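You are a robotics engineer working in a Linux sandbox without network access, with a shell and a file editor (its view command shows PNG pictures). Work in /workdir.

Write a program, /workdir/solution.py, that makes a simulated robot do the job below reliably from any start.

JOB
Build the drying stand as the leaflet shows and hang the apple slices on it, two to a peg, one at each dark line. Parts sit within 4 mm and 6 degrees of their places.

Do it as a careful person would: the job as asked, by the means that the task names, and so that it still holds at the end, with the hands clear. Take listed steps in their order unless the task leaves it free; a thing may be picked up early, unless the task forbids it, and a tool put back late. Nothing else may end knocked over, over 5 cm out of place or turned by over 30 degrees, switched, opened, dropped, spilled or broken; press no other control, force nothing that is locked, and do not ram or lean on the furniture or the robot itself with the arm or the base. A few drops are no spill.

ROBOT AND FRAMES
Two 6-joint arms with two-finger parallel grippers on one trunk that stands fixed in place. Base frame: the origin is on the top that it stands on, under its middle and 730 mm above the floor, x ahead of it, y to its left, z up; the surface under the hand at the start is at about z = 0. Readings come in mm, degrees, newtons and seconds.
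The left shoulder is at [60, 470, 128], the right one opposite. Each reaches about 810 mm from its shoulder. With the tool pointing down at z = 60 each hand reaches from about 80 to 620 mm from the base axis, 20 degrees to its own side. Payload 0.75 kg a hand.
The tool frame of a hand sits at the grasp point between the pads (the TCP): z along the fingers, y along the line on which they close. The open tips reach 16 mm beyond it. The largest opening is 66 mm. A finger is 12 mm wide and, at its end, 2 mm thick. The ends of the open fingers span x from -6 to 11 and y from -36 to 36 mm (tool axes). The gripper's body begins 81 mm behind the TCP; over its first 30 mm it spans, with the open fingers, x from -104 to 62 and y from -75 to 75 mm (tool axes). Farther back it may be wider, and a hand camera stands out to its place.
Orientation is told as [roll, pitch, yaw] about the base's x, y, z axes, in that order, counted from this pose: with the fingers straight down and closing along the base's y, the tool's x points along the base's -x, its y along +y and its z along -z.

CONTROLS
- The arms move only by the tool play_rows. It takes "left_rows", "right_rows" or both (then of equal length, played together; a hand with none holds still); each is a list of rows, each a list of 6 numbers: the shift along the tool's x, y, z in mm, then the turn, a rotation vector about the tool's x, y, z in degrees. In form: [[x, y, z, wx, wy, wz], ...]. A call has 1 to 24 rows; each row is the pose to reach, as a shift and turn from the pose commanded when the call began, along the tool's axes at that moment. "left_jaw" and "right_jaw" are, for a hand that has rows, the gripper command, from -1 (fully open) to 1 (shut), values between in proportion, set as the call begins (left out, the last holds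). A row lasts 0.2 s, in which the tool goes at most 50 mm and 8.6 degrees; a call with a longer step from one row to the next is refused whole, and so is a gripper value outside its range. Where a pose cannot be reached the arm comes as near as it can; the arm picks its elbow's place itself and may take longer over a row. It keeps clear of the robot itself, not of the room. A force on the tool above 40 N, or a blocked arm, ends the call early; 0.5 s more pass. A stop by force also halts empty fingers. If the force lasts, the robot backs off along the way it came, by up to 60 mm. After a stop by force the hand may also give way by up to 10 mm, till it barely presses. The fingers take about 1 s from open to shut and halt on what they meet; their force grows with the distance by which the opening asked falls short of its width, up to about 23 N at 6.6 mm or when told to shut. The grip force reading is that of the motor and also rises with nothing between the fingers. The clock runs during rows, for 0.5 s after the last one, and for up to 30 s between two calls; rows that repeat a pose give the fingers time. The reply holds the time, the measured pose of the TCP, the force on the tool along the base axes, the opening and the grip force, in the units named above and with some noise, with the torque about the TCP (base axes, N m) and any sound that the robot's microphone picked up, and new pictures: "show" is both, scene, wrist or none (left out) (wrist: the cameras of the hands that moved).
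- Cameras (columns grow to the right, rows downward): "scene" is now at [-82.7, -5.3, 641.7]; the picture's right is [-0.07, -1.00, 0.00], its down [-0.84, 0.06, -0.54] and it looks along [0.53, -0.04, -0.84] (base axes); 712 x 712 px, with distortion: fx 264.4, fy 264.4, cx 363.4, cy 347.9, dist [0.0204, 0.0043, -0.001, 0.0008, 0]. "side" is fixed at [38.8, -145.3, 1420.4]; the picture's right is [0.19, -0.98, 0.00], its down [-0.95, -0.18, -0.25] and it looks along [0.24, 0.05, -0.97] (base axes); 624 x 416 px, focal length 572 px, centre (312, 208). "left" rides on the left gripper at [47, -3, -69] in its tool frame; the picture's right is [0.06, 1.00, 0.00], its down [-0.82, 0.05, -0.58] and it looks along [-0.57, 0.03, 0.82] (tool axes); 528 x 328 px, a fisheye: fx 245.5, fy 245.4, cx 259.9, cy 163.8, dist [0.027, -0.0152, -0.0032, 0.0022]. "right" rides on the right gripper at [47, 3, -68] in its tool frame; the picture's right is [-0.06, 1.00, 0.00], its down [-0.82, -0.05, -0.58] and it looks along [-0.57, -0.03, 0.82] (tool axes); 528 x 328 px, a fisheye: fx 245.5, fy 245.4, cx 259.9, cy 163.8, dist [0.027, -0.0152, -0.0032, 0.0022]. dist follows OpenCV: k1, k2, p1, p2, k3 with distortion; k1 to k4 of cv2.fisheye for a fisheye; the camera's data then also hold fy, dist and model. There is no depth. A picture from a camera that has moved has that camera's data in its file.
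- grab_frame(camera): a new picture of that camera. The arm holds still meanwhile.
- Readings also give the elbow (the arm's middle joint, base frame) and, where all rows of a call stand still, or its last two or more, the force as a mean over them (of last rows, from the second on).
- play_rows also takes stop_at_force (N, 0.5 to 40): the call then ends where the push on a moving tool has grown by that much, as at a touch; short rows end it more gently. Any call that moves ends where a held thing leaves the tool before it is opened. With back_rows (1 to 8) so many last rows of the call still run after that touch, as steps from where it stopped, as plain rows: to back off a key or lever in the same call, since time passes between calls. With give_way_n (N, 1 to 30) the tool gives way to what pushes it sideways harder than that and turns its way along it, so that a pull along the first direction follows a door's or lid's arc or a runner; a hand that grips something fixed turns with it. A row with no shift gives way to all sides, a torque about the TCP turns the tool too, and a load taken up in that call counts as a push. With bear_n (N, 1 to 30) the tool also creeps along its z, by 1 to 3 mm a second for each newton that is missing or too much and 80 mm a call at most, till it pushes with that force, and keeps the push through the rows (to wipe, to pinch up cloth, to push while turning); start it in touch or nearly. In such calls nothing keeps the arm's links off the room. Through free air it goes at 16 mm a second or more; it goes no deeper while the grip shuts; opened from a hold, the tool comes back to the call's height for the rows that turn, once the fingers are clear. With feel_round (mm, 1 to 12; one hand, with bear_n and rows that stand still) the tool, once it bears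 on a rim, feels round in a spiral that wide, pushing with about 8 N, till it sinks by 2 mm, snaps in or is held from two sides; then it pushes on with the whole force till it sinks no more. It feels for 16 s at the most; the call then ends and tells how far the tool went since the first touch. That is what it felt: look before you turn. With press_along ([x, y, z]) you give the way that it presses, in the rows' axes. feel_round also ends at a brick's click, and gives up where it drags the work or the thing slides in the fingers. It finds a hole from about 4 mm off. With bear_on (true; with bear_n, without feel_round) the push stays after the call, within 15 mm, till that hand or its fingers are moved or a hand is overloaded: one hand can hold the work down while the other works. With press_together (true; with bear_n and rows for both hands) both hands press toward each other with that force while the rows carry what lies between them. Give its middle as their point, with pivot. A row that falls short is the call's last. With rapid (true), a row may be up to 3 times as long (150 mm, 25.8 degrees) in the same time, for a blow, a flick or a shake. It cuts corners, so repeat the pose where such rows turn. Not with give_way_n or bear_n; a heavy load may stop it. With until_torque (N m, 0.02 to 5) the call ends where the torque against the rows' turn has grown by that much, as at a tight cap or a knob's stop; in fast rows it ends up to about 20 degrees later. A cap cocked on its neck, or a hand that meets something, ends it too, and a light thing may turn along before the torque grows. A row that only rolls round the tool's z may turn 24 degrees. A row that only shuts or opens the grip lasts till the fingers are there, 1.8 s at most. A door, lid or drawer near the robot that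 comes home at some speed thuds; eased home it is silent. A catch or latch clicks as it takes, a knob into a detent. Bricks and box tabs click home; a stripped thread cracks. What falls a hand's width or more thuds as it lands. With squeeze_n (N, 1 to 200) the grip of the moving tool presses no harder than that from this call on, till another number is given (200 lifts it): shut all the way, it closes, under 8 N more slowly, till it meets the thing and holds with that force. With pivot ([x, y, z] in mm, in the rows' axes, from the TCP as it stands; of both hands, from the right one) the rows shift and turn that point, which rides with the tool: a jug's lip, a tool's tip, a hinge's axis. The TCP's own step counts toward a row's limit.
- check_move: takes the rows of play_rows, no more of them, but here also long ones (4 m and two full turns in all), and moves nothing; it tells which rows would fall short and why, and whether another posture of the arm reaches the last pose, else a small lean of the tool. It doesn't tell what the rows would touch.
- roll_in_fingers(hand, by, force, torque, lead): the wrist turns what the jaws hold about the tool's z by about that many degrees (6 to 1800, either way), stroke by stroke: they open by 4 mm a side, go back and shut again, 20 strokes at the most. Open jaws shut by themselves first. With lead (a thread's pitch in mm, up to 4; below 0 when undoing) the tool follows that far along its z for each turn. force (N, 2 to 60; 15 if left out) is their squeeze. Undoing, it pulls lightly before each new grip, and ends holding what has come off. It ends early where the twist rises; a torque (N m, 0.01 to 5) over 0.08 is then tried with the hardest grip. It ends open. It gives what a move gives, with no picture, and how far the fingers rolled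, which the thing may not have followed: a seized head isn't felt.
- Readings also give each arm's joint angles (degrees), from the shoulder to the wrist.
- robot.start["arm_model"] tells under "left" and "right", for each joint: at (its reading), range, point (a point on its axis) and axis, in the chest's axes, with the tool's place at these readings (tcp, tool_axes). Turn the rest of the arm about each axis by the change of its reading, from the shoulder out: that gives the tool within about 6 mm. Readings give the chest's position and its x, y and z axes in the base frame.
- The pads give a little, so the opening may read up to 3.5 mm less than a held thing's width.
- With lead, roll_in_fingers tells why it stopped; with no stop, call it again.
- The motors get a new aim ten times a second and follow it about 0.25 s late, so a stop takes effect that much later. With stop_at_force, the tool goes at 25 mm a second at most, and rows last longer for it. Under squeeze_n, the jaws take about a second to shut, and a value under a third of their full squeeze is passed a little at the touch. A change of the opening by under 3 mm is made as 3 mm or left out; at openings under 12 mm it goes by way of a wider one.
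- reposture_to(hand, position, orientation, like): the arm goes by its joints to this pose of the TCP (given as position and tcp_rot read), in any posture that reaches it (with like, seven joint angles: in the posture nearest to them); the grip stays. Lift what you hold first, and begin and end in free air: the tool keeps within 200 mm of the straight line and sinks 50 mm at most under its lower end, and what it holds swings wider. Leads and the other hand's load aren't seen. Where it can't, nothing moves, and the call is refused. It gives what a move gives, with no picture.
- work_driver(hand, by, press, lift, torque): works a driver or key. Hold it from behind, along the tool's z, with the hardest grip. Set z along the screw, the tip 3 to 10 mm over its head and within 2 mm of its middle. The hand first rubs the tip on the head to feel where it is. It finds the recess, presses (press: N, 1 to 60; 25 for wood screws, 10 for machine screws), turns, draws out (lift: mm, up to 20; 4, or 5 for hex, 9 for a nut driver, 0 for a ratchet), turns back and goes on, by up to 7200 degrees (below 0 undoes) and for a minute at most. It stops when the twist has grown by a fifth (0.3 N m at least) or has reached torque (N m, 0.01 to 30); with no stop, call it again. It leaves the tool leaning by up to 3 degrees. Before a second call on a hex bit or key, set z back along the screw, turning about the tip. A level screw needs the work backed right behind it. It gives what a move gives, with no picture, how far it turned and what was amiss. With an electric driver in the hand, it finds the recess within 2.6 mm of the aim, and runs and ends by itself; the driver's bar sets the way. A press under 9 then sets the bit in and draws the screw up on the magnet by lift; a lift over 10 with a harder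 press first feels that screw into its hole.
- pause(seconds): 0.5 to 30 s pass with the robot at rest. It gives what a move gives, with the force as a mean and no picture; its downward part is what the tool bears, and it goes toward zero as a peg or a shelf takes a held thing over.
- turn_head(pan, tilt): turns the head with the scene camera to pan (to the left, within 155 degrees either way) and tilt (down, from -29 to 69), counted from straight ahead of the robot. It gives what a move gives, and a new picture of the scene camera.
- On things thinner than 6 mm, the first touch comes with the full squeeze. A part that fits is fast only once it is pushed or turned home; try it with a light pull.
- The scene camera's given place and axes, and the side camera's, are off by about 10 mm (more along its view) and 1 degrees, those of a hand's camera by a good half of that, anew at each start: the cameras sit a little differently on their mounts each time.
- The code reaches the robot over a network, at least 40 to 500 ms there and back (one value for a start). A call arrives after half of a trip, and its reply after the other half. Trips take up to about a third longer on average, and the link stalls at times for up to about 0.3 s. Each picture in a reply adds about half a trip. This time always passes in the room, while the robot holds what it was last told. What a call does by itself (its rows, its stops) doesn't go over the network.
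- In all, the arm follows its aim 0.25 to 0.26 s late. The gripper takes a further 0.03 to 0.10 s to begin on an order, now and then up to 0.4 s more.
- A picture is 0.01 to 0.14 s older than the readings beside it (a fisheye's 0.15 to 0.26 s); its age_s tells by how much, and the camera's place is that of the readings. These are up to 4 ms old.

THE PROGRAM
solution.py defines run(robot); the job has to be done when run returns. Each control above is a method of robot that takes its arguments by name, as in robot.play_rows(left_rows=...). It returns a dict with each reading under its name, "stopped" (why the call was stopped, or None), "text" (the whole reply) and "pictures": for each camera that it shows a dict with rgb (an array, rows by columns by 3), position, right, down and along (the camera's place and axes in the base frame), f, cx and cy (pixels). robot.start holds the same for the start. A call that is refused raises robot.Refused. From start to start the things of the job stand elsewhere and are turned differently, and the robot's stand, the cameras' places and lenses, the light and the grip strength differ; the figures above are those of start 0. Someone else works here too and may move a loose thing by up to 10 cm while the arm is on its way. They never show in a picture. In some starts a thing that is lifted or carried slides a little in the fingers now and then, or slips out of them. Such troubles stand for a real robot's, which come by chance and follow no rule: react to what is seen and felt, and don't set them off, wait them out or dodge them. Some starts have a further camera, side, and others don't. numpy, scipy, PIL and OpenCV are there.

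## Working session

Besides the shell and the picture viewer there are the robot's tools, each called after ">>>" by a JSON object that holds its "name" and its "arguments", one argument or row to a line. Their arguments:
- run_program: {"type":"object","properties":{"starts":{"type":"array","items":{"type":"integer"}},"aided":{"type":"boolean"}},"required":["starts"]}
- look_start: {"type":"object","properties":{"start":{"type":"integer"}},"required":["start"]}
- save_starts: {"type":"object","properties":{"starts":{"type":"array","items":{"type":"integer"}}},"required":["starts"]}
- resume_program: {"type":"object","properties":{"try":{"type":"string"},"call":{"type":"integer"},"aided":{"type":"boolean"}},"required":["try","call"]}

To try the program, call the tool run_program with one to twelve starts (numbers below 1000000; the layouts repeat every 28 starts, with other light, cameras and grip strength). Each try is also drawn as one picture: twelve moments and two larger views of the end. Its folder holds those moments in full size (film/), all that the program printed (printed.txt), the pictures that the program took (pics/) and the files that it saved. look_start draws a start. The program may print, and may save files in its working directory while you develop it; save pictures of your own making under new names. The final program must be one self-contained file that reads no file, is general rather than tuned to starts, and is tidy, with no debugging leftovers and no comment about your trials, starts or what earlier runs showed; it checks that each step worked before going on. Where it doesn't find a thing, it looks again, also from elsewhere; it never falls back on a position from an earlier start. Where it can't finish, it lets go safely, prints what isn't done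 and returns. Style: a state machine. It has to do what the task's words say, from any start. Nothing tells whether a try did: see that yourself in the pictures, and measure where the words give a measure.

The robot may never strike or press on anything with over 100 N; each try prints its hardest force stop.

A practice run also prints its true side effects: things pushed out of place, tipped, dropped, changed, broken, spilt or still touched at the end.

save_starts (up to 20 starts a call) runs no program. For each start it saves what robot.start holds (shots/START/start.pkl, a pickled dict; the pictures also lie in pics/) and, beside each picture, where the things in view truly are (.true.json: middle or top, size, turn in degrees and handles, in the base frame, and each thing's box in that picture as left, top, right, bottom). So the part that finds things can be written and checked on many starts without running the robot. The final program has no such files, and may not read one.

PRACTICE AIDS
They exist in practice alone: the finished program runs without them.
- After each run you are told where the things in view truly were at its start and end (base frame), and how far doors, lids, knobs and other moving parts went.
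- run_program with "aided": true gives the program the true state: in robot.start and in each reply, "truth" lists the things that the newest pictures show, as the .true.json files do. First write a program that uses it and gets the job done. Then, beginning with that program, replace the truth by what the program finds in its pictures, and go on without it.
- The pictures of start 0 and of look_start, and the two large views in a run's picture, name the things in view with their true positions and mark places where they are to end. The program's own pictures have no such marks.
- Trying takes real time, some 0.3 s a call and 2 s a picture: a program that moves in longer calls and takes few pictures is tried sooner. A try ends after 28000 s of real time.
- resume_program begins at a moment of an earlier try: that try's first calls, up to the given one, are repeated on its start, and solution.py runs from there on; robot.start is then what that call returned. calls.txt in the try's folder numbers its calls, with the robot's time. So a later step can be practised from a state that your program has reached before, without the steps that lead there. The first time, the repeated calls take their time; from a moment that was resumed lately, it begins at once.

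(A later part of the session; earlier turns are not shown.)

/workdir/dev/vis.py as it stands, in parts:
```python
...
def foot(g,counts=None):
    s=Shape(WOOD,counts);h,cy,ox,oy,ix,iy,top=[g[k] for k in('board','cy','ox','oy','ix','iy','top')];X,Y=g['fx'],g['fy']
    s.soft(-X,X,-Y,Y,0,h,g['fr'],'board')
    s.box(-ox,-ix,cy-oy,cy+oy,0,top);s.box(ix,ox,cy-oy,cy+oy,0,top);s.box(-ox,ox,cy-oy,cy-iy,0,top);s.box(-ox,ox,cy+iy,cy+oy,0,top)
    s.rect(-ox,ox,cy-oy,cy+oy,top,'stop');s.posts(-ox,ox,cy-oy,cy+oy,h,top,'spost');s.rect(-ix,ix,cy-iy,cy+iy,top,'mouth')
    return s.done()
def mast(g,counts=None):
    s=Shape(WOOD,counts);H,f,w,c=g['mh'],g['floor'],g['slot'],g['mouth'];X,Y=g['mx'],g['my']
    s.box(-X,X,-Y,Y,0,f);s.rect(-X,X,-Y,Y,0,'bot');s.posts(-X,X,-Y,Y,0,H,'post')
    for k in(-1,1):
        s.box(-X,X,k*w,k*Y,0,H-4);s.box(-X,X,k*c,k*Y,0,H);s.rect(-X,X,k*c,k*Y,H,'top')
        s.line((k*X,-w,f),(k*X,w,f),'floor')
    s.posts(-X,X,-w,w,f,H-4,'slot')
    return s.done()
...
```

>>> {"name": "run_program", "arguments": {
  "starts": [188,189,190,191,192,193,194,195,196,197,198,199],
  "aided": false
}}

```text
start 188: the program ran to its end; ended at 1149 s after 579 calls; force stops 0; side effects: none; picture: runs/044_start188/film.png
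truly, at the start (base frame, mm): drying stand foot middle [392.0, -114.0, 29.0], turned 96.0 degrees; forked mast middle [154.0, -118.0, 73.0], turned 151.0 degrees; cross bar middle [238.0, -103.0, 15.0], turned -93.0 degrees; drying peg middle [432.0, 292.0, 27.0], turned -85.0 degrees; cored apple slice middle [367.0, -403.0, 38.0], turned -65.0 degrees; cored apple slice middle [401.0, -475.0, 38.0], turned -65.0 degrees; drying peg middle [436.0, 248.0, 27.0], turned -85.0 degrees; cored apple slice middle [406.0, -384.0, 38.0], turned -65.0 degrees; cored apple slice middle [441.0, -456.0, 38.0], turned -65.0 degrees; drying peg middle [440.0, 208.0, 27.0], turned -85.0 degrees; cored apple slice middle [446.0, -365.0, 38.0], turned -65.0 degrees; cored apple slice middle [480.0, -438.0, 38.0], turned -65.0 degrees; drying peg middle [444.0, 166.0, 27.0], turned -85.0 degrees; cored apple slice middle [486.0, -346.0, 38.0], turned -65.0 degrees; cored apple slice middle [520.0, -419.0, 38.0], turned -65.0 degrees; slice rack middle [443.0, -411.0, 12.0], turned -65.0 degrees
truly, at the end (base frame, mm): drying stand foot middle [392.0, -114.0, 29.0], turned 96.0 degrees; forked mast middle [339.0, -120.0, 97.0], turned -84.0 degrees; cross bar middle [341.0, -120.0, 155.0], turned 96.0 degrees; drying peg middle [411.0, -237.0, 148.0], turned -73.0 degrees; cored apple slice middle [395.0, -158.0, 143.0], turned 92.0 degrees; cored apple slice middle [376.0, 9.0, 143.0], turned -85.0 degrees; drying peg middle [402.0, -157.0, 148.0], turned 69.0 degrees; cored apple slice middle [404.0, -238.0, 143.0], turned 92.0 degrees; cored apple slice middle [381.0, -68.0, 143.0], turned 83.0 degrees; drying peg middle [393.0, -68.0, 148.0], turned 102.0 degrees;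 cored apple slice middle [438.0, -151.0, 138.0], turned 92.0 degrees; cored apple slice middle [421.0, 15.0, 138.0], turned 86.0 degrees; drying peg middle [384.0, 11.0, 148.0], turned 101.0 degrees; cored apple slice middle [446.0, -231.0, 138.0], turned 92.0 degrees; cored apple slice middle [428.0, -63.0, 138.0], turned 76.0 degrees; slice rack middle [442.0, -411.0, 12.0], turned -65.0 degrees
The stand is built and all slices hang at their lines.

start 189: the program ran to its end; ended at 1106 s after 552 calls; force stops 0; side effects: none; picture: runs/044_start189/film.png
truly, at the start (base frame, mm): drying stand foot middle [441.0, -151.0, 29.0], turned -87.0 degrees; forked mast middle [298.0, 8.0, 73.0], turned -78.0 degrees; cross bar middle [205.0, -149.0, 15.0], turned 98.0 degrees; drying peg middle [448.0, 195.0, 27.0], turned -77.0 degrees; cored apple slice middle [392.0, -432.0, 38.0], turned -88.0 degrees; cored apple slice middle [395.0, -512.0, 38.0], turned -88.0 degrees; drying peg middle [458.0, 153.0, 27.0], turned -77.0 degrees; cored apple slice middle [436.0, -430.0, 38.0], turned -88.0 degrees; cored apple slice middle [439.0, -510.0, 38.0], turned -88.0 degrees; drying peg middle [467.0, 114.0, 27.0], turned -77.0 degrees; cored apple slice middle [480.0, -428.0, 38.0], turned -88.0 degrees; cored apple slice middle [483.0, -508.0, 38.0], turned -88.0 degrees; drying peg middle [477.0, 73.0, 27.0], turned -77.0 degrees; cored apple slice middle [524.0, -426.0, 38.0], turned -88.0 degrees; cored apple slice middle [527.0, -506.0, 38.0], turned -88.0 degrees; peg rest middle [453.0, 131.0, 14.0], turned -77.0 degrees
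truly, at the end (base frame, mm): drying stand foot middle [441.0, -151.0, 29.0], turned -87.0 degrees; forked mast middle [494.0, -148.0, 97.0], turned -87.0 degrees; cross bar middle [492.0, -149.0, 155.0], turned -87.0 degrees; drying peg middle [442.0, -276.0, 148.0], turned 91.0 degrees; cored apple slice middle [447.0, -194.0, 143.0], turned 98.0 degrees; cored apple slice middle [437.0, -25.0, 143.0], turned 99.0 degrees; drying peg middle [438.0, -196.0, 148.0], turned 94.0 degrees; cored apple slice middle [451.0, -275.0, 143.0], turned -89.0 degrees; cored apple slice middle [442.0, -109.0, 143.0], turned -83.0 degrees; drying peg middle [433.0, -109.0, 148.0], turned -89.0 degrees; cored apple slice middle [402.0, -197.0, 138.0], turned -89.0 degrees; cored apple slice middle [392.0, -28.0, 138.0], turned -86.0 degrees; drying peg middle [429.0, -26.0, 148.0], turned -89.0 degrees; cored apple slice middle [407.0, -278.0, 138.0], turned -88.0 degrees; cored apple slice middle [396.0, -112.0, 138.0], turned -85.0 degrees; slice rack middle [459.0, -469.0, 12.0], turned -87.0 degrees
The stand is built and all slices hang at their lines.

start 190: the program ran to its end; ended at 1242 s after 607 calls; force stops 0; side effects: none; picture: runs/044_start190/film.png
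truly, at the start (base frame, mm): drying stand foot middle [434.0, -222.0, 29.0], turned 8.0 degrees; forked mast middle [269.0, 158.0, 73.0], turned 43.0 degrees; cross bar middle [398.0, -48.0, 15.0], turned -177.0 degrees; drying peg middle [464.0, 184.0, 27.0], turned -83.0 degrees; cored apple slice middle [232.0, -387.0, 38.0], turned -95.0 degrees; cored apple slice middle [224.0, -467.0, 38.0], turned -95.0 degrees; drying peg middle [469.0, 140.0, 27.0], turned -83.0 degrees; cored apple slice middle [275.0, -391.0, 38.0], turned -95.0 degrees; cored apple slice middle [268.0, -471.0, 38.0], turned -95.0 degrees; drying peg middle [474.0, 100.0, 27.0], turned -83.0 degrees; cored apple slice middle [319.0, -395.0, 38.0], turned -95.0 degrees; cored apple slice middle [311.0, -475.0, 38.0], turned -95.0 degrees; drying peg middle [479.0, 59.0, 27.0], turned -83.0 degrees; cored apple slice middle [363.0, -400.0, 38.0], turned -95.0 degrees; cored apple slice middle [355.0, -479.0, 38.0], turned -95.0 degrees; peg rest middle [462.0, 119.0, 14.0], turned -83.0 degrees
truly, at the end (base frame, mm): drying stand foot middle [434.0, -222.0, 29.0], turned 8.0 degrees; forked mast middle [426.0, -169.0, 97.0], turned 8.0 degrees; cross bar middle [426.0, -170.0, 155.0], turned -172.0 degrees; drying peg middle [311.0, -244.0, 148.0], turned -173.0 degrees; cored apple slice middle [557.0, -203.0, 143.0], turned 6.0 degrees; cored apple slice middle [389.0, -224.0, 143.0], turned -176.0 degrees; drying peg middle [390.0, -233.0, 148.0], turned -170.0 degrees; cored apple slice middle [477.0, -213.0, 143.0], turned 9.0 degrees; cored apple slice middle [308.0, -234.0, 143.0], turned 9.0 degrees; drying peg middle [479.0, -222.0, 148.0], turned 3.0 degrees; cored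 apple slice middle [564.0, -245.0, 138.0], turned 2.0 degrees; cored apple slice middle [394.0, -269.0, 138.0], turned 6.0 degrees; drying peg middle [559.0, -210.0, 148.0], turned 4.0 degrees; cored apple slice middle [484.0, -260.0, 137.0], turned 4.0 degrees; cored apple slice middle [316.0, -281.0, 138.0], turned 6.0 degrees; slice rack middle [293.0, -433.0, 12.0], turned -96.0 degrees
Trouble in PICK: the right arm was stopped: stopped in row 8 (right hand): the held thing left the tool; the commanded pose is now the measured one
The stand is built and all slices hang at their lines.

start 191: the program ran to its end; ended at 1114 s after 561 calls; force stops 0; side effects: none; picture: runs/044_start191/film.png
truly, at the start (base frame, mm): drying stand foot middle [403.0, -136.0, 29.0], turned 87.0 degrees; forked mast middle [206.0, -50.0, 73.0], turned 20.0 degrees; cross bar middle [234.0, -449.0, 15.0], turned 89.0 degrees; drying peg middle [393.0, 222.0, 27.0], turned -87.0 degrees; cored apple slice middle [367.0, -390.0, 38.0], turned -102.0 degrees; cored apple slice middle [351.0, -468.0, 38.0], turned -102.0 degrees; drying peg middle [396.0, 179.0, 27.0], turned -87.0 degrees; cored apple slice middle [410.0, -399.0, 38.0], turned -102.0 degrees; cored apple slice middle [394.0, -477.0, 38.0], turned -102.0 degrees; drying peg middle [398.0, 138.0, 27.0], turned -87.0 degrees; cored apple slice middle [453.0, -407.0, 38.0], turned -102.0 degrees; cored apple slice middle [437.0, -486.0, 38.0], turned -102.0 degrees; drying peg middle [401.0, 96.0, 27.0], turned -87.0 degrees; cored apple slice middle [496.0, -416.0, 38.0], turned -102.0 degrees; cored apple slice middle [480.0, -495.0, 38.0], turned -102.0 degrees; peg rest middle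 [387.0, 158.0, 14.0], turned -87.0 degrees
truly, at the end (base frame, mm): drying stand foot middle [403.0, -136.0, 29.0], turned 87.0 degrees; forked mast middle [350.0, -133.0, 97.0], turned -93.0 degrees; cross bar middle [351.0, -133.0, 155.0], turned -93.0 degrees; drying peg middle [402.0, -260.0, 148.0], turned 120.0 degrees; cored apple slice middle [406.0, -11.0, 143.0], turned 65.0 degrees; cored apple slice middle [399.0, -178.0, 143.0], turned 82.0 degrees; drying peg middle [408.0, -180.0, 148.0], turned 79.0 degrees; cored apple slice middle [401.0, -92.0, 143.0], turned -96.0 degrees; cored apple slice middle [394.0, -258.0, 143.0], turned -93.0 degrees; drying peg middle [412.0, -92.0, 148.0], turned 117.0 degrees; cored apple slice middle [452.0, -15.0, 138.0], turned 65.0 degrees; cored apple slice middle [445.0, -181.0, 137.0], turned -93.0 degrees; drying peg middle [416.0, -13.0, 148.0], turned 90.0 degrees; cored apple slice middle [447.0, -94.0, 138.0], turned 68.0 degrees; cored apple slice middle [437.0, -261.0, 138.0], turned -91.0 degrees; slice rack middle [421.0, -442.0, 12.0], turned -102.0 degrees
The stand is built and all slices hang at their lines.

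start 192: the program ran to its end; ended at 1309 s after 568 calls; force stops 0; side effects: none; picture: runs/044_start192/film.png
truly, at the start (base frame, mm): drying stand foot middle [429.0, -169.0, 29.0], turned 174.0 degrees; forked mast middle [56.0, -130.0, 73.0], turned -70.0 degrees; cross bar middle [157.0, -94.0, 15.0], turned -94.0 degrees; drying peg middle [248.0, 250.0, 27.0], turned -60.0 degrees; cored apple slice middle [215.0, -358.0, 38.0], turned -85.0 degrees; cored apple slice middle [222.0, -437.0, 38.0], turned -85.0 degrees; drying peg middle [270.0, 212.0, 27.0], turned -60.0 degrees; cored apple slice middle [259.0, -354.0, 38.0], turned -85.0 degrees; cored apple slice middle [266.0, -433.0, 38.0], turned -85.0 degrees; drying peg middle [290.0, 177.0, 27.0], turned -60.0 degrees; cored apple slice middle [303.0, -350.0, 38.0], turned -85.0 degrees; cored apple slice middle [310.0, -430.0, 38.0], turned -85.0 degrees; drying peg middle [311.0, 141.0, 27.0], turned -60.0 degrees; cored apple slice middle [347.0, -346.0, 38.0], turned -85.0 degrees; cored apple slice middle [354.0, -426.0, 38.0], turned -85.0 degrees; leaflet middle [505.0, 186.0, 133.0], turned -85.0 degrees
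truly, at the end (base frame, mm): drying stand foot middle [429.0, -169.0, 29.0], turned 174.0 degrees; forked mast middle [422.0, -223.0, 97.0], turned 174.0 degrees; cross bar middle [422.0, -221.0, 155.0], turned -6.0 degrees; drying peg middle [305.0, -151.0, 148.0], turned 172.0 degrees; cored apple slice middle [553.0, -186.0, 143.0], turned -4.0 degrees; cored apple slice middle [383.0, -168.0, 143.0], turned -180.0 degrees; drying peg middle [384.0, -159.0, 148.0], turned 178.0 degrees; cored apple slice middle [472.0, -179.0, 143.0], turned -178.0 degrees; cored apple slice middle [305.0, -161.0, 143.0], turned 179.0 degrees; drying peg middle [472.0, -168.0, 148.0], turned 144.0 degrees; cored apple slice middle [559.0, -141.0, 138.0], turned 178.0 degrees; cored apple slice middle [389.0, -124.0, 138.0], turned 0.0 degrees; drying peg middle [553.0, -178.0, 148.0], turned 141.0 degrees; cored apple slice middle [474.0, -132.0, 138.0], turned 4.0 degrees; cored apple slice middle [308.0, -115.0, 138.0], turned -3.0 degrees; slice rack middle [285.0, -392.0, 12.0], turned -85.0 degrees
The stand is built and all slices hang at their lines.

start 193: the program ran to its end; ended at 1195 s after 571 calls; force stops 0; side effects: none; picture: runs/044_start193/film.png
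truly, at the start (base frame, mm): drying stand foot middle [568.0, -225.0, 29.0], turned -171.0 degrees; forked mast middle [461.0, -71.0, 73.0], turned -177.0 degrees; cross bar middle [215.0, -85.0, 15.0], turned -80.0 degrees; drying peg middle [384.0, 222.0, 27.0], turned -73.0 degrees; cored apple slice middle [373.0, -427.0, 38.0], turned -77.0 degrees; cored apple slice middle [391.0, -505.0, 38.0], turned -77.0 degrees; drying peg middle [397.0, 181.0, 27.0], turned -73.0 degrees; cored apple slice middle [416.0, -417.0, 38.0], turned -77.0 degrees; cored apple slice middle [434.0, -495.0, 38.0], turned -77.0 degrees; drying peg middle [408.0, 142.0, 27.0], turned -73.0 degrees; cored apple slice middle [459.0, -407.0, 38.0], turned -77.0 degrees; cored apple slice middle [477.0, -485.0, 38.0], turned -77.0 degrees; drying peg middle [420.0, 102.0, 27.0], turned -73.0 degrees; cored apple slice middle [501.0, -397.0, 38.0], turned -77.0 degrees; cored apple slice middle [519.0, -475.0, 38.0], turned -77.0 degrees; peg rest middle [393.0, 158.0, 14.0], turned -73.0 degrees
truly, at the end (base frame, mm): drying stand foot middle [568.0, -225.0, 29.0], turned -171.0 degrees; forked mast middle [577.0, -278.0, 97.0], turned -171.0 degrees; cross bar middle [576.0, -276.0, 155.0], turned -171.0 degrees; drying peg middle [445.0, -239.0, 148.0], turned 9.0 degrees; cored apple slice middle [523.0, -235.0, 143.0], turned 17.0 degrees; cored apple slice middle [690.0, -209.0, 143.0], turned 20.0 degrees; drying peg middle [522.0, -226.0, 148.0], turned 14.0 degrees; cored apple slice middle [447.0, -246.0, 143.0], turned 14.0 degrees; cored apple slice middle [615.0, -221.0, 143.0], turned 21.0 degrees; drying peg middle [613.0, -212.0, 148.0], turned -171.0 degrees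; cored apple slice middle [514.0, -188.0, 138.0], turned 15.0 degrees; cored apple slice middle [681.0, -163.0, 138.0], turned 17.0 degrees; drying peg middle [689.0, -200.0, 148.0], turned 15.0 degrees; cored apple slice middle [441.0, -202.0, 138.0], turned 15.0 degrees; cored apple slice middle [608.0, -175.0, 138.0], turned 13.0 degrees; slice rack middle [446.0, -451.0, 12.0], turned -77.0 degrees
The stand is built and all slices hang at their lines.

start 194: the program ran to its end; ended at 1359 s after 683 calls; force stops 0; side effects: none; picture: runs/044_start194/film.png
truly, at the start (base frame, mm): drying stand foot middle [558.0, -209.0, 29.0], turned -163.0 degrees; forked mast middle [260.0, 55.0, 73.0], turned -59.0 degrees; cross bar middle [348.0, 112.0, 15.0], turned 84.0 degrees; drying peg middle [461.0, 180.0, 27.0], turned -87.0 degrees; cored apple slice middle [331.0, -417.0, 38.0], turned -92.0 degrees; cored apple slice middle [329.0, -497.0, 38.0], turned -92.0 degrees; drying peg middle [464.0, 136.0, 27.0], turned -87.0 degrees; cored apple slice middle [375.0, -418.0, 38.0], turned -92.0 degrees; cored apple slice middle [373.0, -498.0, 38.0], turned -92.0 degrees; drying peg middle [467.0, 96.0, 27.0], turned -87.0 degrees; cored apple slice middle [419.0, -420.0, 38.0], turned -92.0 degrees; cored apple slice middle [417.0, -500.0, 38.0], turned -92.0 degrees; drying peg middle [469.0, 54.0, 27.0], turned -87.0 degrees; cored apple slice middle [463.0, -421.0, 38.0], turned -92.0 degrees; cored apple slice middle [461.0, -501.0, 38.0], turned -92.0 degrees; peg rest middle [455.0, 115.0, 14.0], turned -87.0 degrees
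truly, at the end (base frame, mm): drying stand foot middle [558.0, -209.0, 29.0], turned -163.0 degrees; forked mast middle [574.0, -260.0, 97.0], turned -163.0 degrees; cross bar middle [573.0, -259.0, 155.0], turned 17.0 degrees; drying peg middle [437.0, -241.0, 148.0], turned 18.0 degrees; cored apple slice middle [675.0, -174.0, 143.0], turned -158.0 degrees; cored apple slice middle [516.0, -225.0, 143.0], turned -160.0 degrees; drying peg middle [513.0, -217.0, 148.0], turned 21.0 degrees; cored apple slice middle [600.0, -198.0, 143.0], turned -161.0 degrees; cored apple slice middle [441.0, -249.0, 143.0], turned -162.0 degrees; drying peg middle [599.0, -190.0, 148.0], turned -162.0 degrees; cored apple slice middle [662.0, -131.0, 138.0], turned 35.0 degrees; cored apple slice middle [503.0, -180.0, 138.0], turned -161.0 degrees; drying peg middle [673.0, -167.0, 148.0], turned -162.0 degrees; cored apple slice middle [590.0, -157.0, 138.0], turned 37.0 degrees; cored apple slice middle [426.0, -204.0, 138.0], turned 22.0 degrees; slice rack middle [392.0, -459.0, 12.0], turned -93.0 degrees
Trouble in LINE_UP: the peg0 is not where it should be
Trouble in LINE_UP: the peg0 is not where it should be
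Trouble in THREAD: the peg0 is not where it should be
Trouble in LINE_UP: the peg0 is not where it should be
The stand is built and all slices hang at their lines.

start 195: the program ran to its end; ended at 1220 s after 582 calls; force stops 0; side effects: none; picture: runs/044_start195/film.png
truly, at the start (base frame, mm): drying stand foot middle [307.0, -44.0, 29.0], turned -90.0 degrees; forked mast middle [56.0, 111.0, 73.0], turned 135.0 degrees; cross bar middle [111.0, -81.0, 15.0], turned -105.0 degrees; drying peg middle [265.0, 297.0, 27.0], turned -125.0 degrees; cored apple slice middle [226.0, -366.0, 38.0], turned -75.0 degrees; cored apple slice middle [247.0, -443.0, 38.0], turned -75.0 degrees; drying peg middle [240.0, 261.0, 27.0], turned -125.0 degrees; cored apple slice middle [269.0, -354.0, 38.0], turned -75.0 degrees; cored apple slice middle [290.0, -431.0, 38.0], turned -75.0 degrees; drying peg middle [217.0, 228.0, 27.0], turned -125.0 degrees; cored apple slice middle [311.0, -343.0, 38.0], turned -75.0 degrees; cored apple slice middle [332.0, -420.0, 38.0], turned -75.0 degrees; drying peg middle [192.0, 194.0, 27.0], turned -125.0 degrees; cored apple slice middle [354.0, -331.0, 38.0], turned -75.0 degrees; cored apple slice middle [375.0, -408.0, 38.0], turned -75.0 degrees; slice rack middle [301.0, -387.0, 12.0], turned -75.0 degrees
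truly, at the end (base frame, mm): drying stand foot middle [307.0, -44.0, 29.0], turned -90.0 degrees; forked mast middle [360.0, -44.0, 97.0], turned 90.0 degrees; cross bar middle [358.0, -44.0, 155.0], turned 90.0 degrees; drying peg middle [301.0, -168.0, 148.0], turned 90.0 degrees; cored apple slice middle [310.0, 80.0, 143.0], turned -83.0 degrees; cored apple slice middle [311.0, -90.0, 143.0], turned 113.0 degrees; drying peg middle [301.0, -90.0, 148.0], turned -94.0 degrees; cored apple slice middle [309.0, 0.0, 143.0], turned 92.0 degrees; cored apple slice middle [310.0, -168.0, 143.0], turned 92.0 degrees; drying peg middle [301.0, 1.0, 148.0], turned -94.0 degrees; cored apple slice middle [265.0, 82.0, 138.0], turned 96.0 degrees; cored apple slice middle [264.0, -91.0, 138.0], turned 92.0 degrees; drying peg middle [300.0, 81.0, 148.0], turned -99.0 degrees; cored apple slice middle [263.0, 0.0, 138.0], turned 92.0 degrees; cored apple slice middle [264.0, -167.0, 138.0], turned 89.0 degrees; slice rack middle [300.0, -387.0, 12.0], turned -75.0 degrees
The stand is built and all slices hang at their lines.

start 196: the program ran to its end; ended at 1242 s after 584 calls; force stops 0; side effects: none; picture: runs/044_start196/film.png
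truly, at the start (base frame, mm): drying stand foot middle [497.0, -120.0, 29.0], turned 180.0 degrees; forked mast middle [362.0, 287.0, 73.0], turned 162.0 degrees; cross bar middle [190.0, -94.0, 15.0], turned 88.0 degrees; drying peg middle [334.0, 147.0, 27.0], turned -101.0 degrees; cored apple slice middle [424.0, -364.0, 38.0], turned -103.0 degrees; cored apple slice middle [406.0, -442.0, 38.0], turned -103.0 degrees; drying peg middle [326.0, 104.0, 27.0], turned -101.0 degrees; cored apple slice middle [467.0, -374.0, 38.0], turned -103.0 degrees; cored apple slice middle [449.0, -451.0, 38.0], turned -103.0 degrees; drying peg middle [318.0, 65.0, 27.0], turned -101.0 degrees; cored apple slice middle [510.0, -383.0, 38.0], turned -103.0 degrees; cored apple slice middle [492.0, -461.0, 38.0], turned -103.0 degrees; drying peg middle [310.0, 24.0, 27.0], turned -101.0 degrees; cored apple slice middle [553.0, -393.0, 38.0], turned -103.0 degrees; cored apple slice middle [535.0, -471.0, 38.0], turned -103.0 degrees; peg rest middle [312.0, 86.0, 14.0], turned -101.0 degrees
truly, at the end (base frame, mm): drying stand foot middle [497.0, -120.0, 29.0], turned 180.0 degrees; forked mast middle [497.0, -174.0, 97.0], turned 180.0 degrees; cross bar middle [496.0, -172.0, 155.0], turned 180.0 degrees; drying peg middle [374.0, -114.0, 148.0], turned 179.0 degrees; cored apple slice middle [624.0, -125.0, 143.0], turned 22.0 degrees; cored apple slice middle [453.0, -124.0, 143.0], turned -177.0 degrees; drying peg middle [453.0, -114.0, 148.0], turned -177.0 degrees; cored apple slice middle [540.0, -124.0, 143.0], turned 8.0 degrees; cored apple slice middle [374.0, -124.0, 143.0], turned 179.0 degrees; drying peg middle [541.0, -115.0, 148.0], turned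 -178.0 degrees; cored apple slice middle [625.0, -78.0, 138.0], turned 1.0 degrees; cored apple slice middle [454.0, -79.0, 138.0], turned -176.0 degrees; drying peg middle [624.0, -115.0, 148.0], turned 176.0 degrees; cored apple slice middle [540.0, -80.0, 138.0], turned 7.0 degrees; cored apple slice middle [374.0, -77.0, 138.0], turned 5.0 degrees; slice rack middle [479.0, -417.0, 12.0], turned -103.0 degrees
The stand is built and all slices hang at their lines.

start 197: the program ran to its end; ended at 1119 s after 584 calls; force stops 0; side effects: none; picture: runs/044_start197/film.png
truly, at the start (base frame, mm): drying stand foot middle [461.0, -122.0, 29.0], turned -97.0 degrees; forked mast middle [141.0, 21.0, 73.0], turned 158.0 degrees; cross bar middle [267.0, -101.0, 15.0], turned 112.0 degrees; drying peg middle [445.0, 216.0, 27.0], turned -116.0 degrees; cored apple slice middle [299.0, -366.0, 38.0], turned -102.0 degrees; cored apple slice middle [283.0, -444.0, 38.0], turned -102.0 degrees; drying peg middle [426.0, 177.0, 27.0], turned -116.0 degrees; cored apple slice middle [342.0, -375.0, 38.0], turned -102.0 degrees; cored apple slice middle [326.0, -453.0, 38.0], turned -102.0 degrees; drying peg middle [408.0, 140.0, 27.0], turned -116.0 degrees; cored apple slice middle [385.0, -384.0, 38.0], turned -102.0 degrees; cored apple slice middle [369.0, -462.0, 38.0], turned -102.0 degrees; drying peg middle [390.0, 103.0, 27.0], turned -116.0 degrees; cored apple slice middle [428.0, -393.0, 38.0], turned -102.0 degrees; cored apple slice middle [412.0, -471.0, 38.0], turned -102.0 degrees; peg rest middle [408.0, 163.0, 14.0], turned -116.0 degrees
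truly, at the end (base frame, mm): drying stand foot middle [461.0, -122.0, 29.0], turned -97.0 degrees; forked mast middle [514.0, -128.0, 97.0], turned 83.0 degrees; cross bar middle [512.0, -129.0, 155.0], turned 83.0 degrees; drying peg middle [440.0, -247.0, 148.0], turned 83.0 degrees; cored apple slice middle [479.0, 2.0, 143.0], turned 99.0 degrees; cored apple slice middle [457.0, -167.0, 143.0], turned 105.0 degrees; drying peg middle [450.0, -167.0, 148.0], turned 85.0 degrees; cored apple slice middle [470.0, -80.0, 143.0], turned 91.0 degrees; cored apple slice middle [449.0, -249.0, 143.0], turned -97.0 degrees; drying peg middle [461.0, -79.0, 148.0], turned -104.0 degrees; cored apple slice middle [432.0, 5.0, 138.0], turned -93.0 degrees; cored apple slice middle [413.0, -163.0, 138.0], turned -99.0 degrees; drying peg middle [470.0, 2.0, 148.0], turned -100.0 degrees; cored apple slice middle [424.0, -76.0, 138.0], turned -94.0 degrees; cored apple slice middle [404.0, -242.0, 138.0], turned -97.0 degrees; slice rack middle [355.0, -418.0, 12.0], turned -102.0 degrees
The stand is built and all slices hang at their lines.

start 198: the program ran to its end; ended at 1564 s after 767 calls; force stops 0; side effects: none; picture: runs/044_start198/film.png
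truly, at the start (base frame, mm): drying stand foot middle [476.0, -133.0, 29.0], turned -176.0 degrees; forked mast middle [125.0, -63.0, 73.0], turned -44.0 degrees; cross bar middle [111.0, -272.0, 15.0], turned -39.0 degrees; drying peg middle [346.0, 179.0, 27.0], turned -123.0 degrees; cored apple slice middle [310.0, -298.0, 38.0], turned -107.0 degrees; cored apple slice middle [287.0, -375.0, 38.0], turned -107.0 degrees; drying peg middle [322.0, 142.0, 27.0], turned -123.0 degrees; cored apple slice middle [352.0, -311.0, 38.0], turned -107.0 degrees; cored apple slice middle [329.0, -388.0, 38.0], turned -107.0 degrees; drying peg middle [300.0, 108.0, 27.0], turned -123.0 degrees; cored apple slice middle [394.0, -324.0, 38.0], turned -107.0 degrees; cored apple slice middle [371.0, -401.0, 38.0], turned -107.0 degrees; drying peg middle [278.0, 73.0, 27.0], turned -123.0 degrees; cored apple slice middle [436.0, -337.0, 38.0], turned -107.0 degrees; cored apple slice middle [413.0, -414.0, 38.0], turned -107.0 degrees; leaflet middle [538.0, 241.0, 133.0], turned -95.0 degrees
truly, at the end (base frame, mm): drying stand foot middle [476.0, -133.0, 29.0], turned -176.0 degrees; forked mast middle [479.0, -186.0, 97.0], turned -176.0 degrees; cross bar middle [479.0, -185.0, 155.0], turned 4.0 degrees; drying peg middle [351.0, -136.0, 148.0], turned -178.0 degrees; cored apple slice middle [352.0, -145.0, 143.0], turned 9.0 degrees; cored apple slice middle [430.0, -137.0, 143.0], turned 11.0 degrees; drying peg middle [428.0, -131.0, 148.0], turned -173.0 degrees; cored apple slice middle [424.0, -94.0, 138.0], turned -171.0 degrees; cored apple slice middle [601.0, -128.0, 143.0], turned 25.0 degrees; drying peg middle [519.0, -125.0, 148.0], turned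 -174.0 degrees; cored apple slice middle [348.0, -100.0, 138.0], turned 6.0 degrees; cored apple slice middle [521.0, -133.0, 143.0], turned 20.0 degrees; drying peg middle [599.0, -119.0, 148.0], turned -177.0 degrees; cored apple slice middle [516.0, -88.0, 138.0], turned 11.0 degrees; cored apple slice middle [596.0, -81.0, 138.0], turned 13.0 degrees; slice rack middle [361.0, -356.0, 12.0], turned -107.0 degrees
The stand is built and all slices hang at their lines.

start 199: the program ran to its end; ended at 1104 s after 563 calls; force stops 0; side effects: none; picture: runs/044_start199/film.png
truly, at the start (base frame, mm): drying stand foot middle [479.0, -190.0, 29.0], turned 3.0 degrees; forked mast middle [261.0, 34.0, 73.0], turned 120.0 degrees; cross bar middle [120.0, -219.0, 15.0], turned 82.0 degrees; drying peg middle [345.0, 267.0, 27.0], turned -80.0 degrees; cored apple slice middle [245.0, -406.0, 38.0], turned -75.0 degrees; cored apple slice middle [266.0, -484.0, 38.0], turned -75.0 degrees; drying peg middle [353.0, 224.0, 27.0], turned -80.0 degrees; cored apple slice middle [287.0, -395.0, 38.0], turned -75.0 degrees; cored apple slice middle [308.0, -472.0, 38.0], turned -75.0 degrees; drying peg middle [360.0, 184.0, 27.0], turned -80.0 degrees; cored apple slice middle [330.0, -384.0, 38.0], turned -75.0 degrees; cored apple slice middle [351.0, -461.0, 38.0], turned -75.0 degrees; drying peg middle [367.0, 143.0, 27.0], turned -80.0 degrees; cored apple slice middle [372.0, -372.0, 38.0], turned -75.0 degrees; cored apple slice middle [393.0, -450.0, 38.0], turned -75.0 degrees; peg rest middle [347.0, 202.0, 14.0], turned -80.0 degrees
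truly, at the end (base frame, mm): drying stand foot middle [479.0, -190.0, 29.0], turned 3.0 degrees; forked mast middle [476.0, -137.0, 97.0], turned 3.0 degrees; cross bar middle [476.0, -139.0, 155.0], turned -177.0 degrees; drying peg middle [354.0, -202.0, 148.0], turned -179.0 degrees; cored apple slice middle [434.0, -189.0, 143.0], turned 177.0 degrees; cored apple slice middle [601.0, -179.0, 143.0], turned -21.0 degrees; drying peg middle [435.0, -198.0, 148.0], turned -175.0 degrees; cored apple slice middle [354.0, -193.0, 143.0], turned 1.0 degrees; cored apple slice middle [522.0, -183.0, 143.0], turned -5.0 degrees; drying peg middle [523.0, -194.0, 148.0], turned -180.0 degrees; cored apple slice middle [438.0, -234.0, 138.0], turned 2.0 degrees; cored apple slice middle [603.0, -226.0, 138.0], turned -5.0 degrees; drying peg middle [602.0, -189.0, 148.0], turned -9.0 degrees; cored apple slice middle [354.0, -239.0, 138.0], turned 0.0 degrees; cored apple slice middle [525.0, -229.0, 138.0], turned -3.0 degrees; slice rack middle [319.0, -428.0, 12.0], turned -75.0 degrees
The stand is built and all slices hang at their lines.
```

```bash
cd /workdir; ls runs/044_start190 runs/044_start190/film; head -c 1500 runs/044_start190/calls.txt; grep -n -i "left the tool" runs/044_start190/calls.txt | cut -c1-300
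cat > dev/t110.py <<'E'
import numpy as np
# foot(x,y,yaw), mast(x,y,z), bar(x,y,z,yaw), pegs, slices -- copied from the run's true end positions
D={
188:((392,-114,96),(339,-120,97),(341,-120,155,96),[(411,-237,148),(402,-157,148),(393,-68,148),(384,11,148)],[(395,-158,143),(376,9,143),(404,-238,143),(381,-68,143),(438,-151,138),(421,15,138),(446,-231,138),(428,-63,138)]),
189:((441,-151,-87),(494,-148,97),(492,-149,155,-87),[(442,-276,148),(438,-196,148),(433,-109,148),(429,-26,148)],[(447,-194,143),(437,-25,143),(451,-275,143),(442,-109,143),(402,-197,138),(392,-28,138),(407,-278,138),(396,-112,138)]),
190:((434,-222,8),(426,-169,97),(426,-170,155,-172),[(311,-244,148),(390,-233,148),(479,-222,148),(559,-210,148)],[(557,-203,143),(389,-224,143),(477,-213,143),(308,-234,143),(564,-245,138),(394,-269,138),(484,-260,137),(316,-281,138)]),
191:((403,-136,87),(350,-133,97),(351,-133,155,-93),[(402,-260,148),(408,-180,148),(412,-92,148),(416,-13,148)],[(406,-11,143),(399,-178,143),(401,-92,143),(394,-258,143),(452,-15,138),(445,-181,137),(447,-94,138),(437,-261,138)]),
192:((429,-169,174),(422,-223,97),(422,-221,155,-6),[(305,-151,148),(384,-159,148),(472,-168,148),(553,-178,148)],[(553,-186,143),(383,-168,143),(472,-179,143),(305,-161,143),(559,-141,138),(389,-124,138),(474,-132,138),(308,-115,138)]),
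193:((568,-225,-171),(577,-278,97),(576,-276,155,-171),[(445,-239,148),(522,-226,148),(613,-212,148),(689,-200,148)],[(523,-235,143),(690,-209,143),(447,-246,143),(615,-221,143),(514,-188,138),(681,-163,138),(441,-202,138),(608,-175,138)]),
194:((558,-209,-163),(574,-260,97),(573,-259,155,17),[(437,-241,148),(513,-217,148),(599,-190,148),(673,-167,148)],[(675,-174,143),(516,-225,143),(600,-198,143),(441,-249,143),(662,-131,138),(503,-180,138),(590,-157,138),(426,-204,138)]),
195:((307,-44,-90),(360,-44,97),(358,-44,155,90),[(301,-168,148),(301,-90,148),(301,1,148),(300,81,148)],[(310,80,143),(311,-90,143),(309,0,143),(310,-168,143),(265,82,138),(264,-91,138),(263,0,138),(264,-167,138)]),
196:((497,-120,180),(497,-174,97),(496,-172,155,180),[(374,-114,148),(453,-114,148),(541,-115,148),(624,-115,148)],[(624,-125,143),(453,-124,143),(540,-124,143),(374,-124,143),(625,-78,138),(454,-79,138),(540,-80,138),(374,-77,138)]),
197:((461,-122,-97),(514,-128,97),(512,-129,155,83),[(440,-247,148),(450,-167,148),(461,-79,148),(470,2,148)],[(479,2,143),(457,-167,143),(470,-80,143),(449,-249,143),(432,5,138),(413,-163,138),(424,-76,138),(404,-242,138)]),
198:((476,-133,-176),(479,-186,97),(479,-185,155,4),[(351,-136,148),(428,-131,148),(519,-125,148),(599,-119,148)],[(352,-145,143),(430,-137,143),(424,-94,138),(601,-128,143),(348,-100,138),(521,-133,143),(516,-88,138),(596,-81,138)]),
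199:((479,-190,3),(476,-137,97),(476,-139,155,-177),[(354,-202,148),(435,-198,148),(523,-194,148),(602,-189,148)],[(434,-189,143),(601,-179,143),(354,-193,143),(522,-183,143),(438,-234,138),(603,-226,138),(354,-239,138),(525,-229,138)]),
}
for s,(f,m,b,P,S) in D.items():
    a=np.radians(f[2]); ex=np.array([np.cos(a),np.sin(a)]); ey=np.array([-np.sin(a),np.cos(a)])
    loc=lambda p,o:np.array([(np.array(p[:2])-o[:2])@ex,(np.array(p[:2])-o[:2])@ey])
    me=loc(m,np.array(f))-(0,55); be=loc(b,np.array(m))
    pe=[];se=[]
    for p in P:
        x,y=loc(p,np.array(b)); h=min((-125,-45,45,125),key=lambda h:abs(h-x)); pe.append((x-h,-y-57))
    for q in S:
        p=min(P,key=lambda p:abs(loc(q,np.array(p))[0])); x,y=loc(q,np.array(p))
        # dark lines are 36 / 82 from the shoulder; the peg's middle is 45 from it
        e=min((-y+45-36,-y+45-82),key=abs); se.append((x,e))
    pe,se=np.array(pe),np.array(se)
    print(s,'mast',me.round(1),'bar',be.round(1),'peg across/along max',abs(pe).max(0).round(1),'slice along',se[:,1].round(1),'across max',abs(se[:,0]).max().round(1))
E
python dev/t110.py
```

```text
runs/044_start190:
calls.txt
film
film.png
pics
printed.txt
solution.py

runs/044_start190/film:
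00_0s.png
01_28s.png
02_82s.png
03_123s.png
04_199s.png
05_303s.png
06_463s.png
07_647s.png
08_802s.png
09_879s.png
10_1087s.png
11_1242s.png
1 1.4 s reposture_to
2 5.0 s play_rows
3 6.1 s reposture_to
4 9.4 s play_rows
5 10.7 s turn_head
6 10.9 s grab_frame
7 17.6 s play_rows
8 18.4 s play_rows
9 22.5 s play_rows
10 23.3 s play_rows
11 28.5 s play_rows
12 29.3 s play_rows
13 33.2 s play_rows
14 37.9 s play_rows
15 38.7 s play_rows
16 42.7 s play_rows
17 43.5 s play_rows
18 47.3 s play_rows
19 48.1 s play_rows
20 52.1 s play_rows
21 53.0 s play_rows
22 57.8 s play_rows
23 59.9 s play_rows
24 63.9 s play_rows
25 64.7 s play_rows
26 66.8 s play_rows
27 67.6 s play_rows
28 69.1 s play_rows
29 70.3 s play_rows
30 71.5 s play_rows
31 73.7 s play_rows
32 75.3 s play_rows
33 77.7 s play_rows
34 78.5 s play_rows
35 81.6 s play_rows
36 82.8 s play_rows
37 83.6 s play_rows
38 85.5 s play_rows
39 89.8 s play_rows
40 90.6 s play_rows
41 92.9 s play_rows
42 93.7 s play_rows
43 95.2 s play_rows
44 96.5 s play_rows
45 97.7 s play_rows
46 98.9 s play_rows
47 100.9 s play_rows
48 102.5 s play_rows
49 104.5 s play_rows
50 107.1 s play_rows
51 111.1 s play_rows
52 111.9 s play_rows
53 116.3 s play_rows
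54 117.2 s play_rows
55 118.5 s play_rows
56 119.3 s play_rows
57 120.8 s play_rows
58 122.0 s play_rows
59 123.1 s play_rows
60 124.4 s play_rows
61 127.0 s play_rows
62 127.8 s play_rows
63 130.8 s play_rows
64 131.6 s play_rows
65 134.7 s play_rows
66 135.5 s play_rows
67 136.8 s play_rows
68 138.8 s play_rows
69 141.5 s play_rows
70 142.3 s play_rows
71 144.4 s play_rows
72 149.9 s play_rows
73 152.5 s play_rows
74 153.3 s play_row188 mast [-0.4 -1.7] bar [-0.2 -2. ] peg across/along max [1.8 0.5] slice along [ 1.9  0.8  1.9 -2.9 -0.6  0.2 -1.6 -1.7] across max 2.3
189 mast [-0.2 -1.9] bar [ 0.9 -2. ] peg across/along max [2.  0.6] slice along [-0.1  1.  -0.   0.  -1.   0.1 -1.9  0.1] across max 1.5
190 mast [-0.5 -1.4] bar [-0.1 -1. ] peg across/along max [1.1 1.9] slice along [ 1.8 -0.1 -0.2 -1.3 -1.6 -0.8  1.3  0.3] across max 1.6
191 mast [ 0.2 -1.9] bar [ 0.1 -1. ] peg across/along max [1.8 2.4] slice along [-1.1 -0.1 -2.   0.9 -0.9  0.  -1.9 -2. ] across max 1.6
192 mast [ 1.3 -0.6] bar [ 0.2 -2. ] peg across/along max [1.3 0.9] slice along [ 1.  -0.1 -1.9 -0.9  0.4 -1.7 -1.  -0.9] across max 2.1
193 mast [-0.6 -1.2] bar [ 0.7 -2.1] peg across/along max [1.6 0.8] slice along [-0.  -0.   1.8 -0.2  1.8  0.8  0.2  0.3] across max 2.1
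194 mast [-0.4 -1.6] bar [ 0.7 -1.2] peg across/along max [2.5 1.7] slice along [ 1.7  0.5  1.1  0.2  0.6  1.3 -2.8  1.6] across max 1.5
195 mast [ 0. -2.] bar [-0. -2.] peg across/along max [1. 1.] slice along [-1. -1.  1.  0. -2.  0.  1.  0.] across max 1.0
196 mast [-0. -1.] bar [ 1. -2.] peg across/along max [3. 1.] slice along [-1. -1.  0. -1.  0. -2. -2.  0.] across max 1.0
197 mast [-0.5 -1.7] bar [ 1.2 -1.9] peg across/along max [1.6 0.7] slice along [ 0.1  2.1 -0.1 -0.2  1.1  0.2  0.1 -0.7] across max 1.7
198 mast [ 0.7 -1.9] bar [-0.1 -1. ] peg across/along max [2.1 0.8] slice along [-0.   2.9  0.2 -0.1 -0.9  0.9  0.1  1.1] across max 1.6
199 mast [-0.2 -1.9] bar [-0.1 -2. ] peg across/along max [1.8 0.5] slice along [-0.  -1.   0.  -2.  -0.9  0.  -0.1 -1.9] across max 1.9
```

View /workdir/runs/044_start190/film.png

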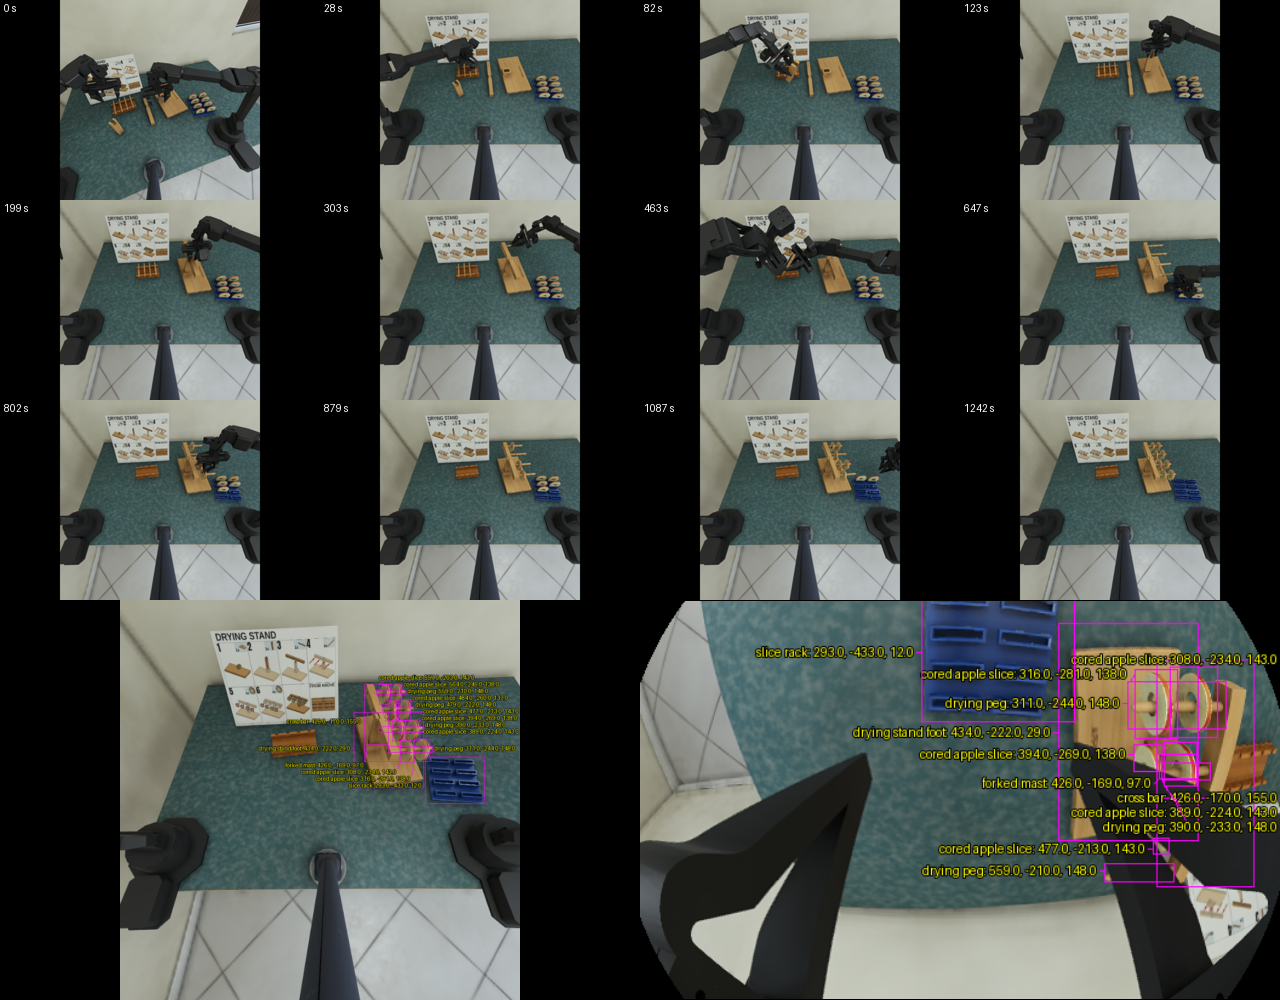

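View /workdir/runs/044_start194/film.png

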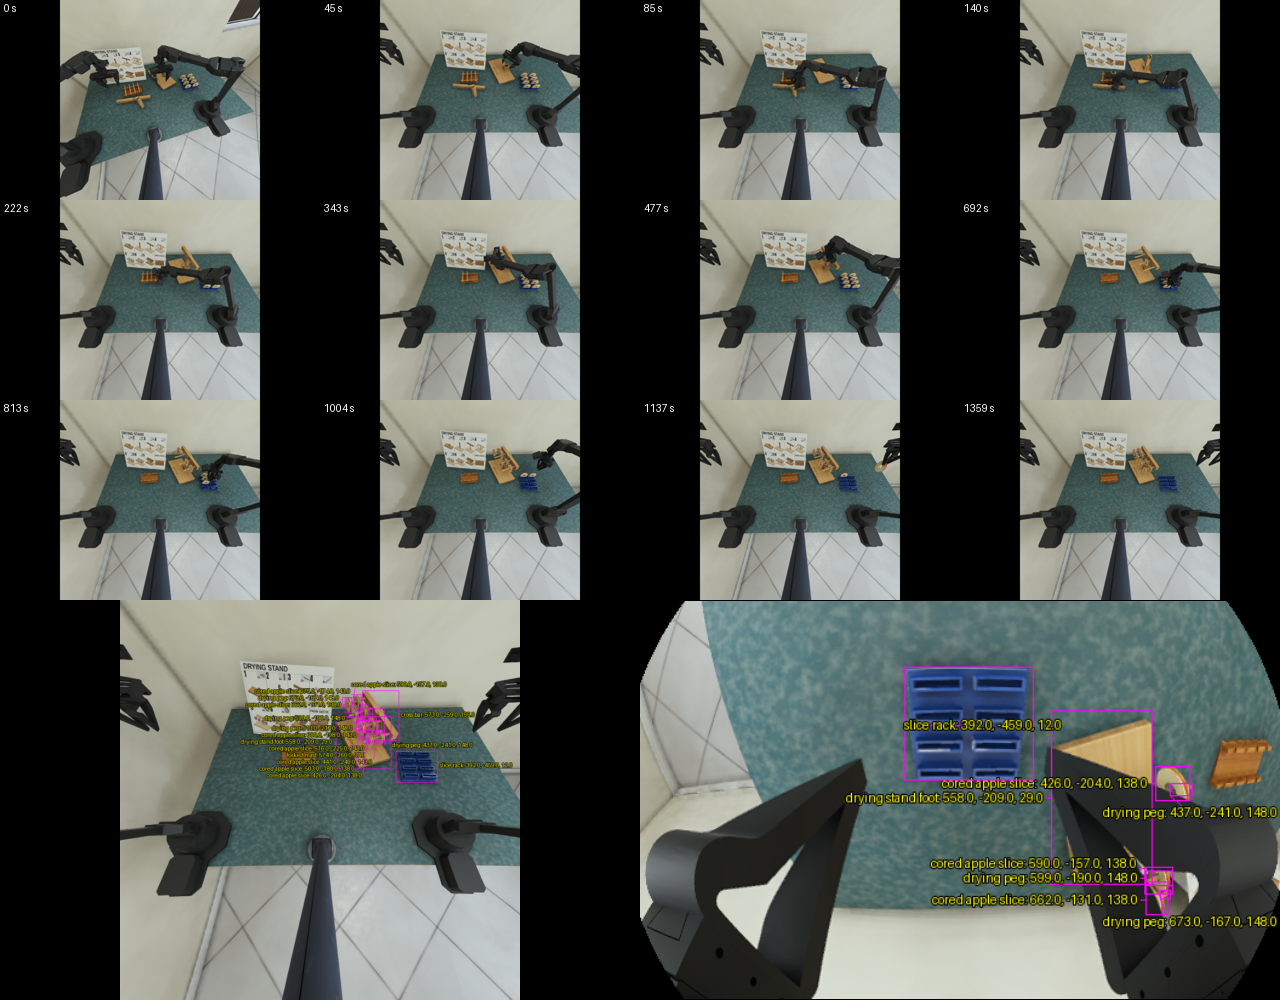

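```bash
cd /workdir; grep -n "grab_frame\|reposture" runs/044_start190/calls.txt | tail -12; ls runs/044_start190/pics | grep scene; ls runs/044_start190/pics | grep png | wc -l; cat mont.py | head -30; grep -n "grab_frame\|reposture" runs/044_start198/calls.txt | tail
```

```text
1:1 1.4 s reposture_to
3:3 6.1 s reposture_to
6:6 10.9 s grab_frame
416:416 864.1 s reposture_to
424:424 878.2 s grab_frame
425:425 878.8 s grab_frame
000_scene.json
000_scene.png
006_scene.json
006_scene.png
007_scene.json
007_scene.png
475_scene.json
475_scene.png
476_scene.json
476_scene.png
183
import sys, cv2, numpy as np
def mont(files, out, cols, scale=1.0, crop=None, labels=None):
    ims=[]
    for i,f in enumerate(files):
        im=cv2.imread(f) if isinstance(f,str) else f
        if crop: im=im[crop[1]:crop[3],crop[0]:crop[2]]
        im=cv2.resize(im,None,fx=scale,fy=scale,interpolation=cv2.INTER_CUBIC if scale>1 else cv2.INTER_AREA)
        lab=labels[i] if labels else (f[-28:] if isinstance(f,str) else str(i))
        cv2.putText(im,lab,(3,12),0,0.4,(0,0,0),3);cv2.putText(im,lab,(3,12),0,0.4,(0,255,255),1)
        ims.append(im)
    h=max(i.shape[0] for i in ims); w=max(i.shape[1] for i in ims)
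    rows=(len(ims)+cols-1)//cols
    M=np.zeros((rows*h,cols*w,3),np.uint8)
    for k,im in enumerate(ims):
        M[(k//cols)*h:(k//cols)*h+im.shape[0],(k%cols)*w:(k%cols)*w+im.shape[1]]=im
    cv2.imwrite(out,M)
if __name__=='__main__':
    mont(sys.argv[4:],sys.argv[1],int(sys.argv[2]),float(sys.argv[3]))
1:1 1.7 s reposture_to
3:3 6.7 s reposture_to
6:6 11.2 s grab_frame
```

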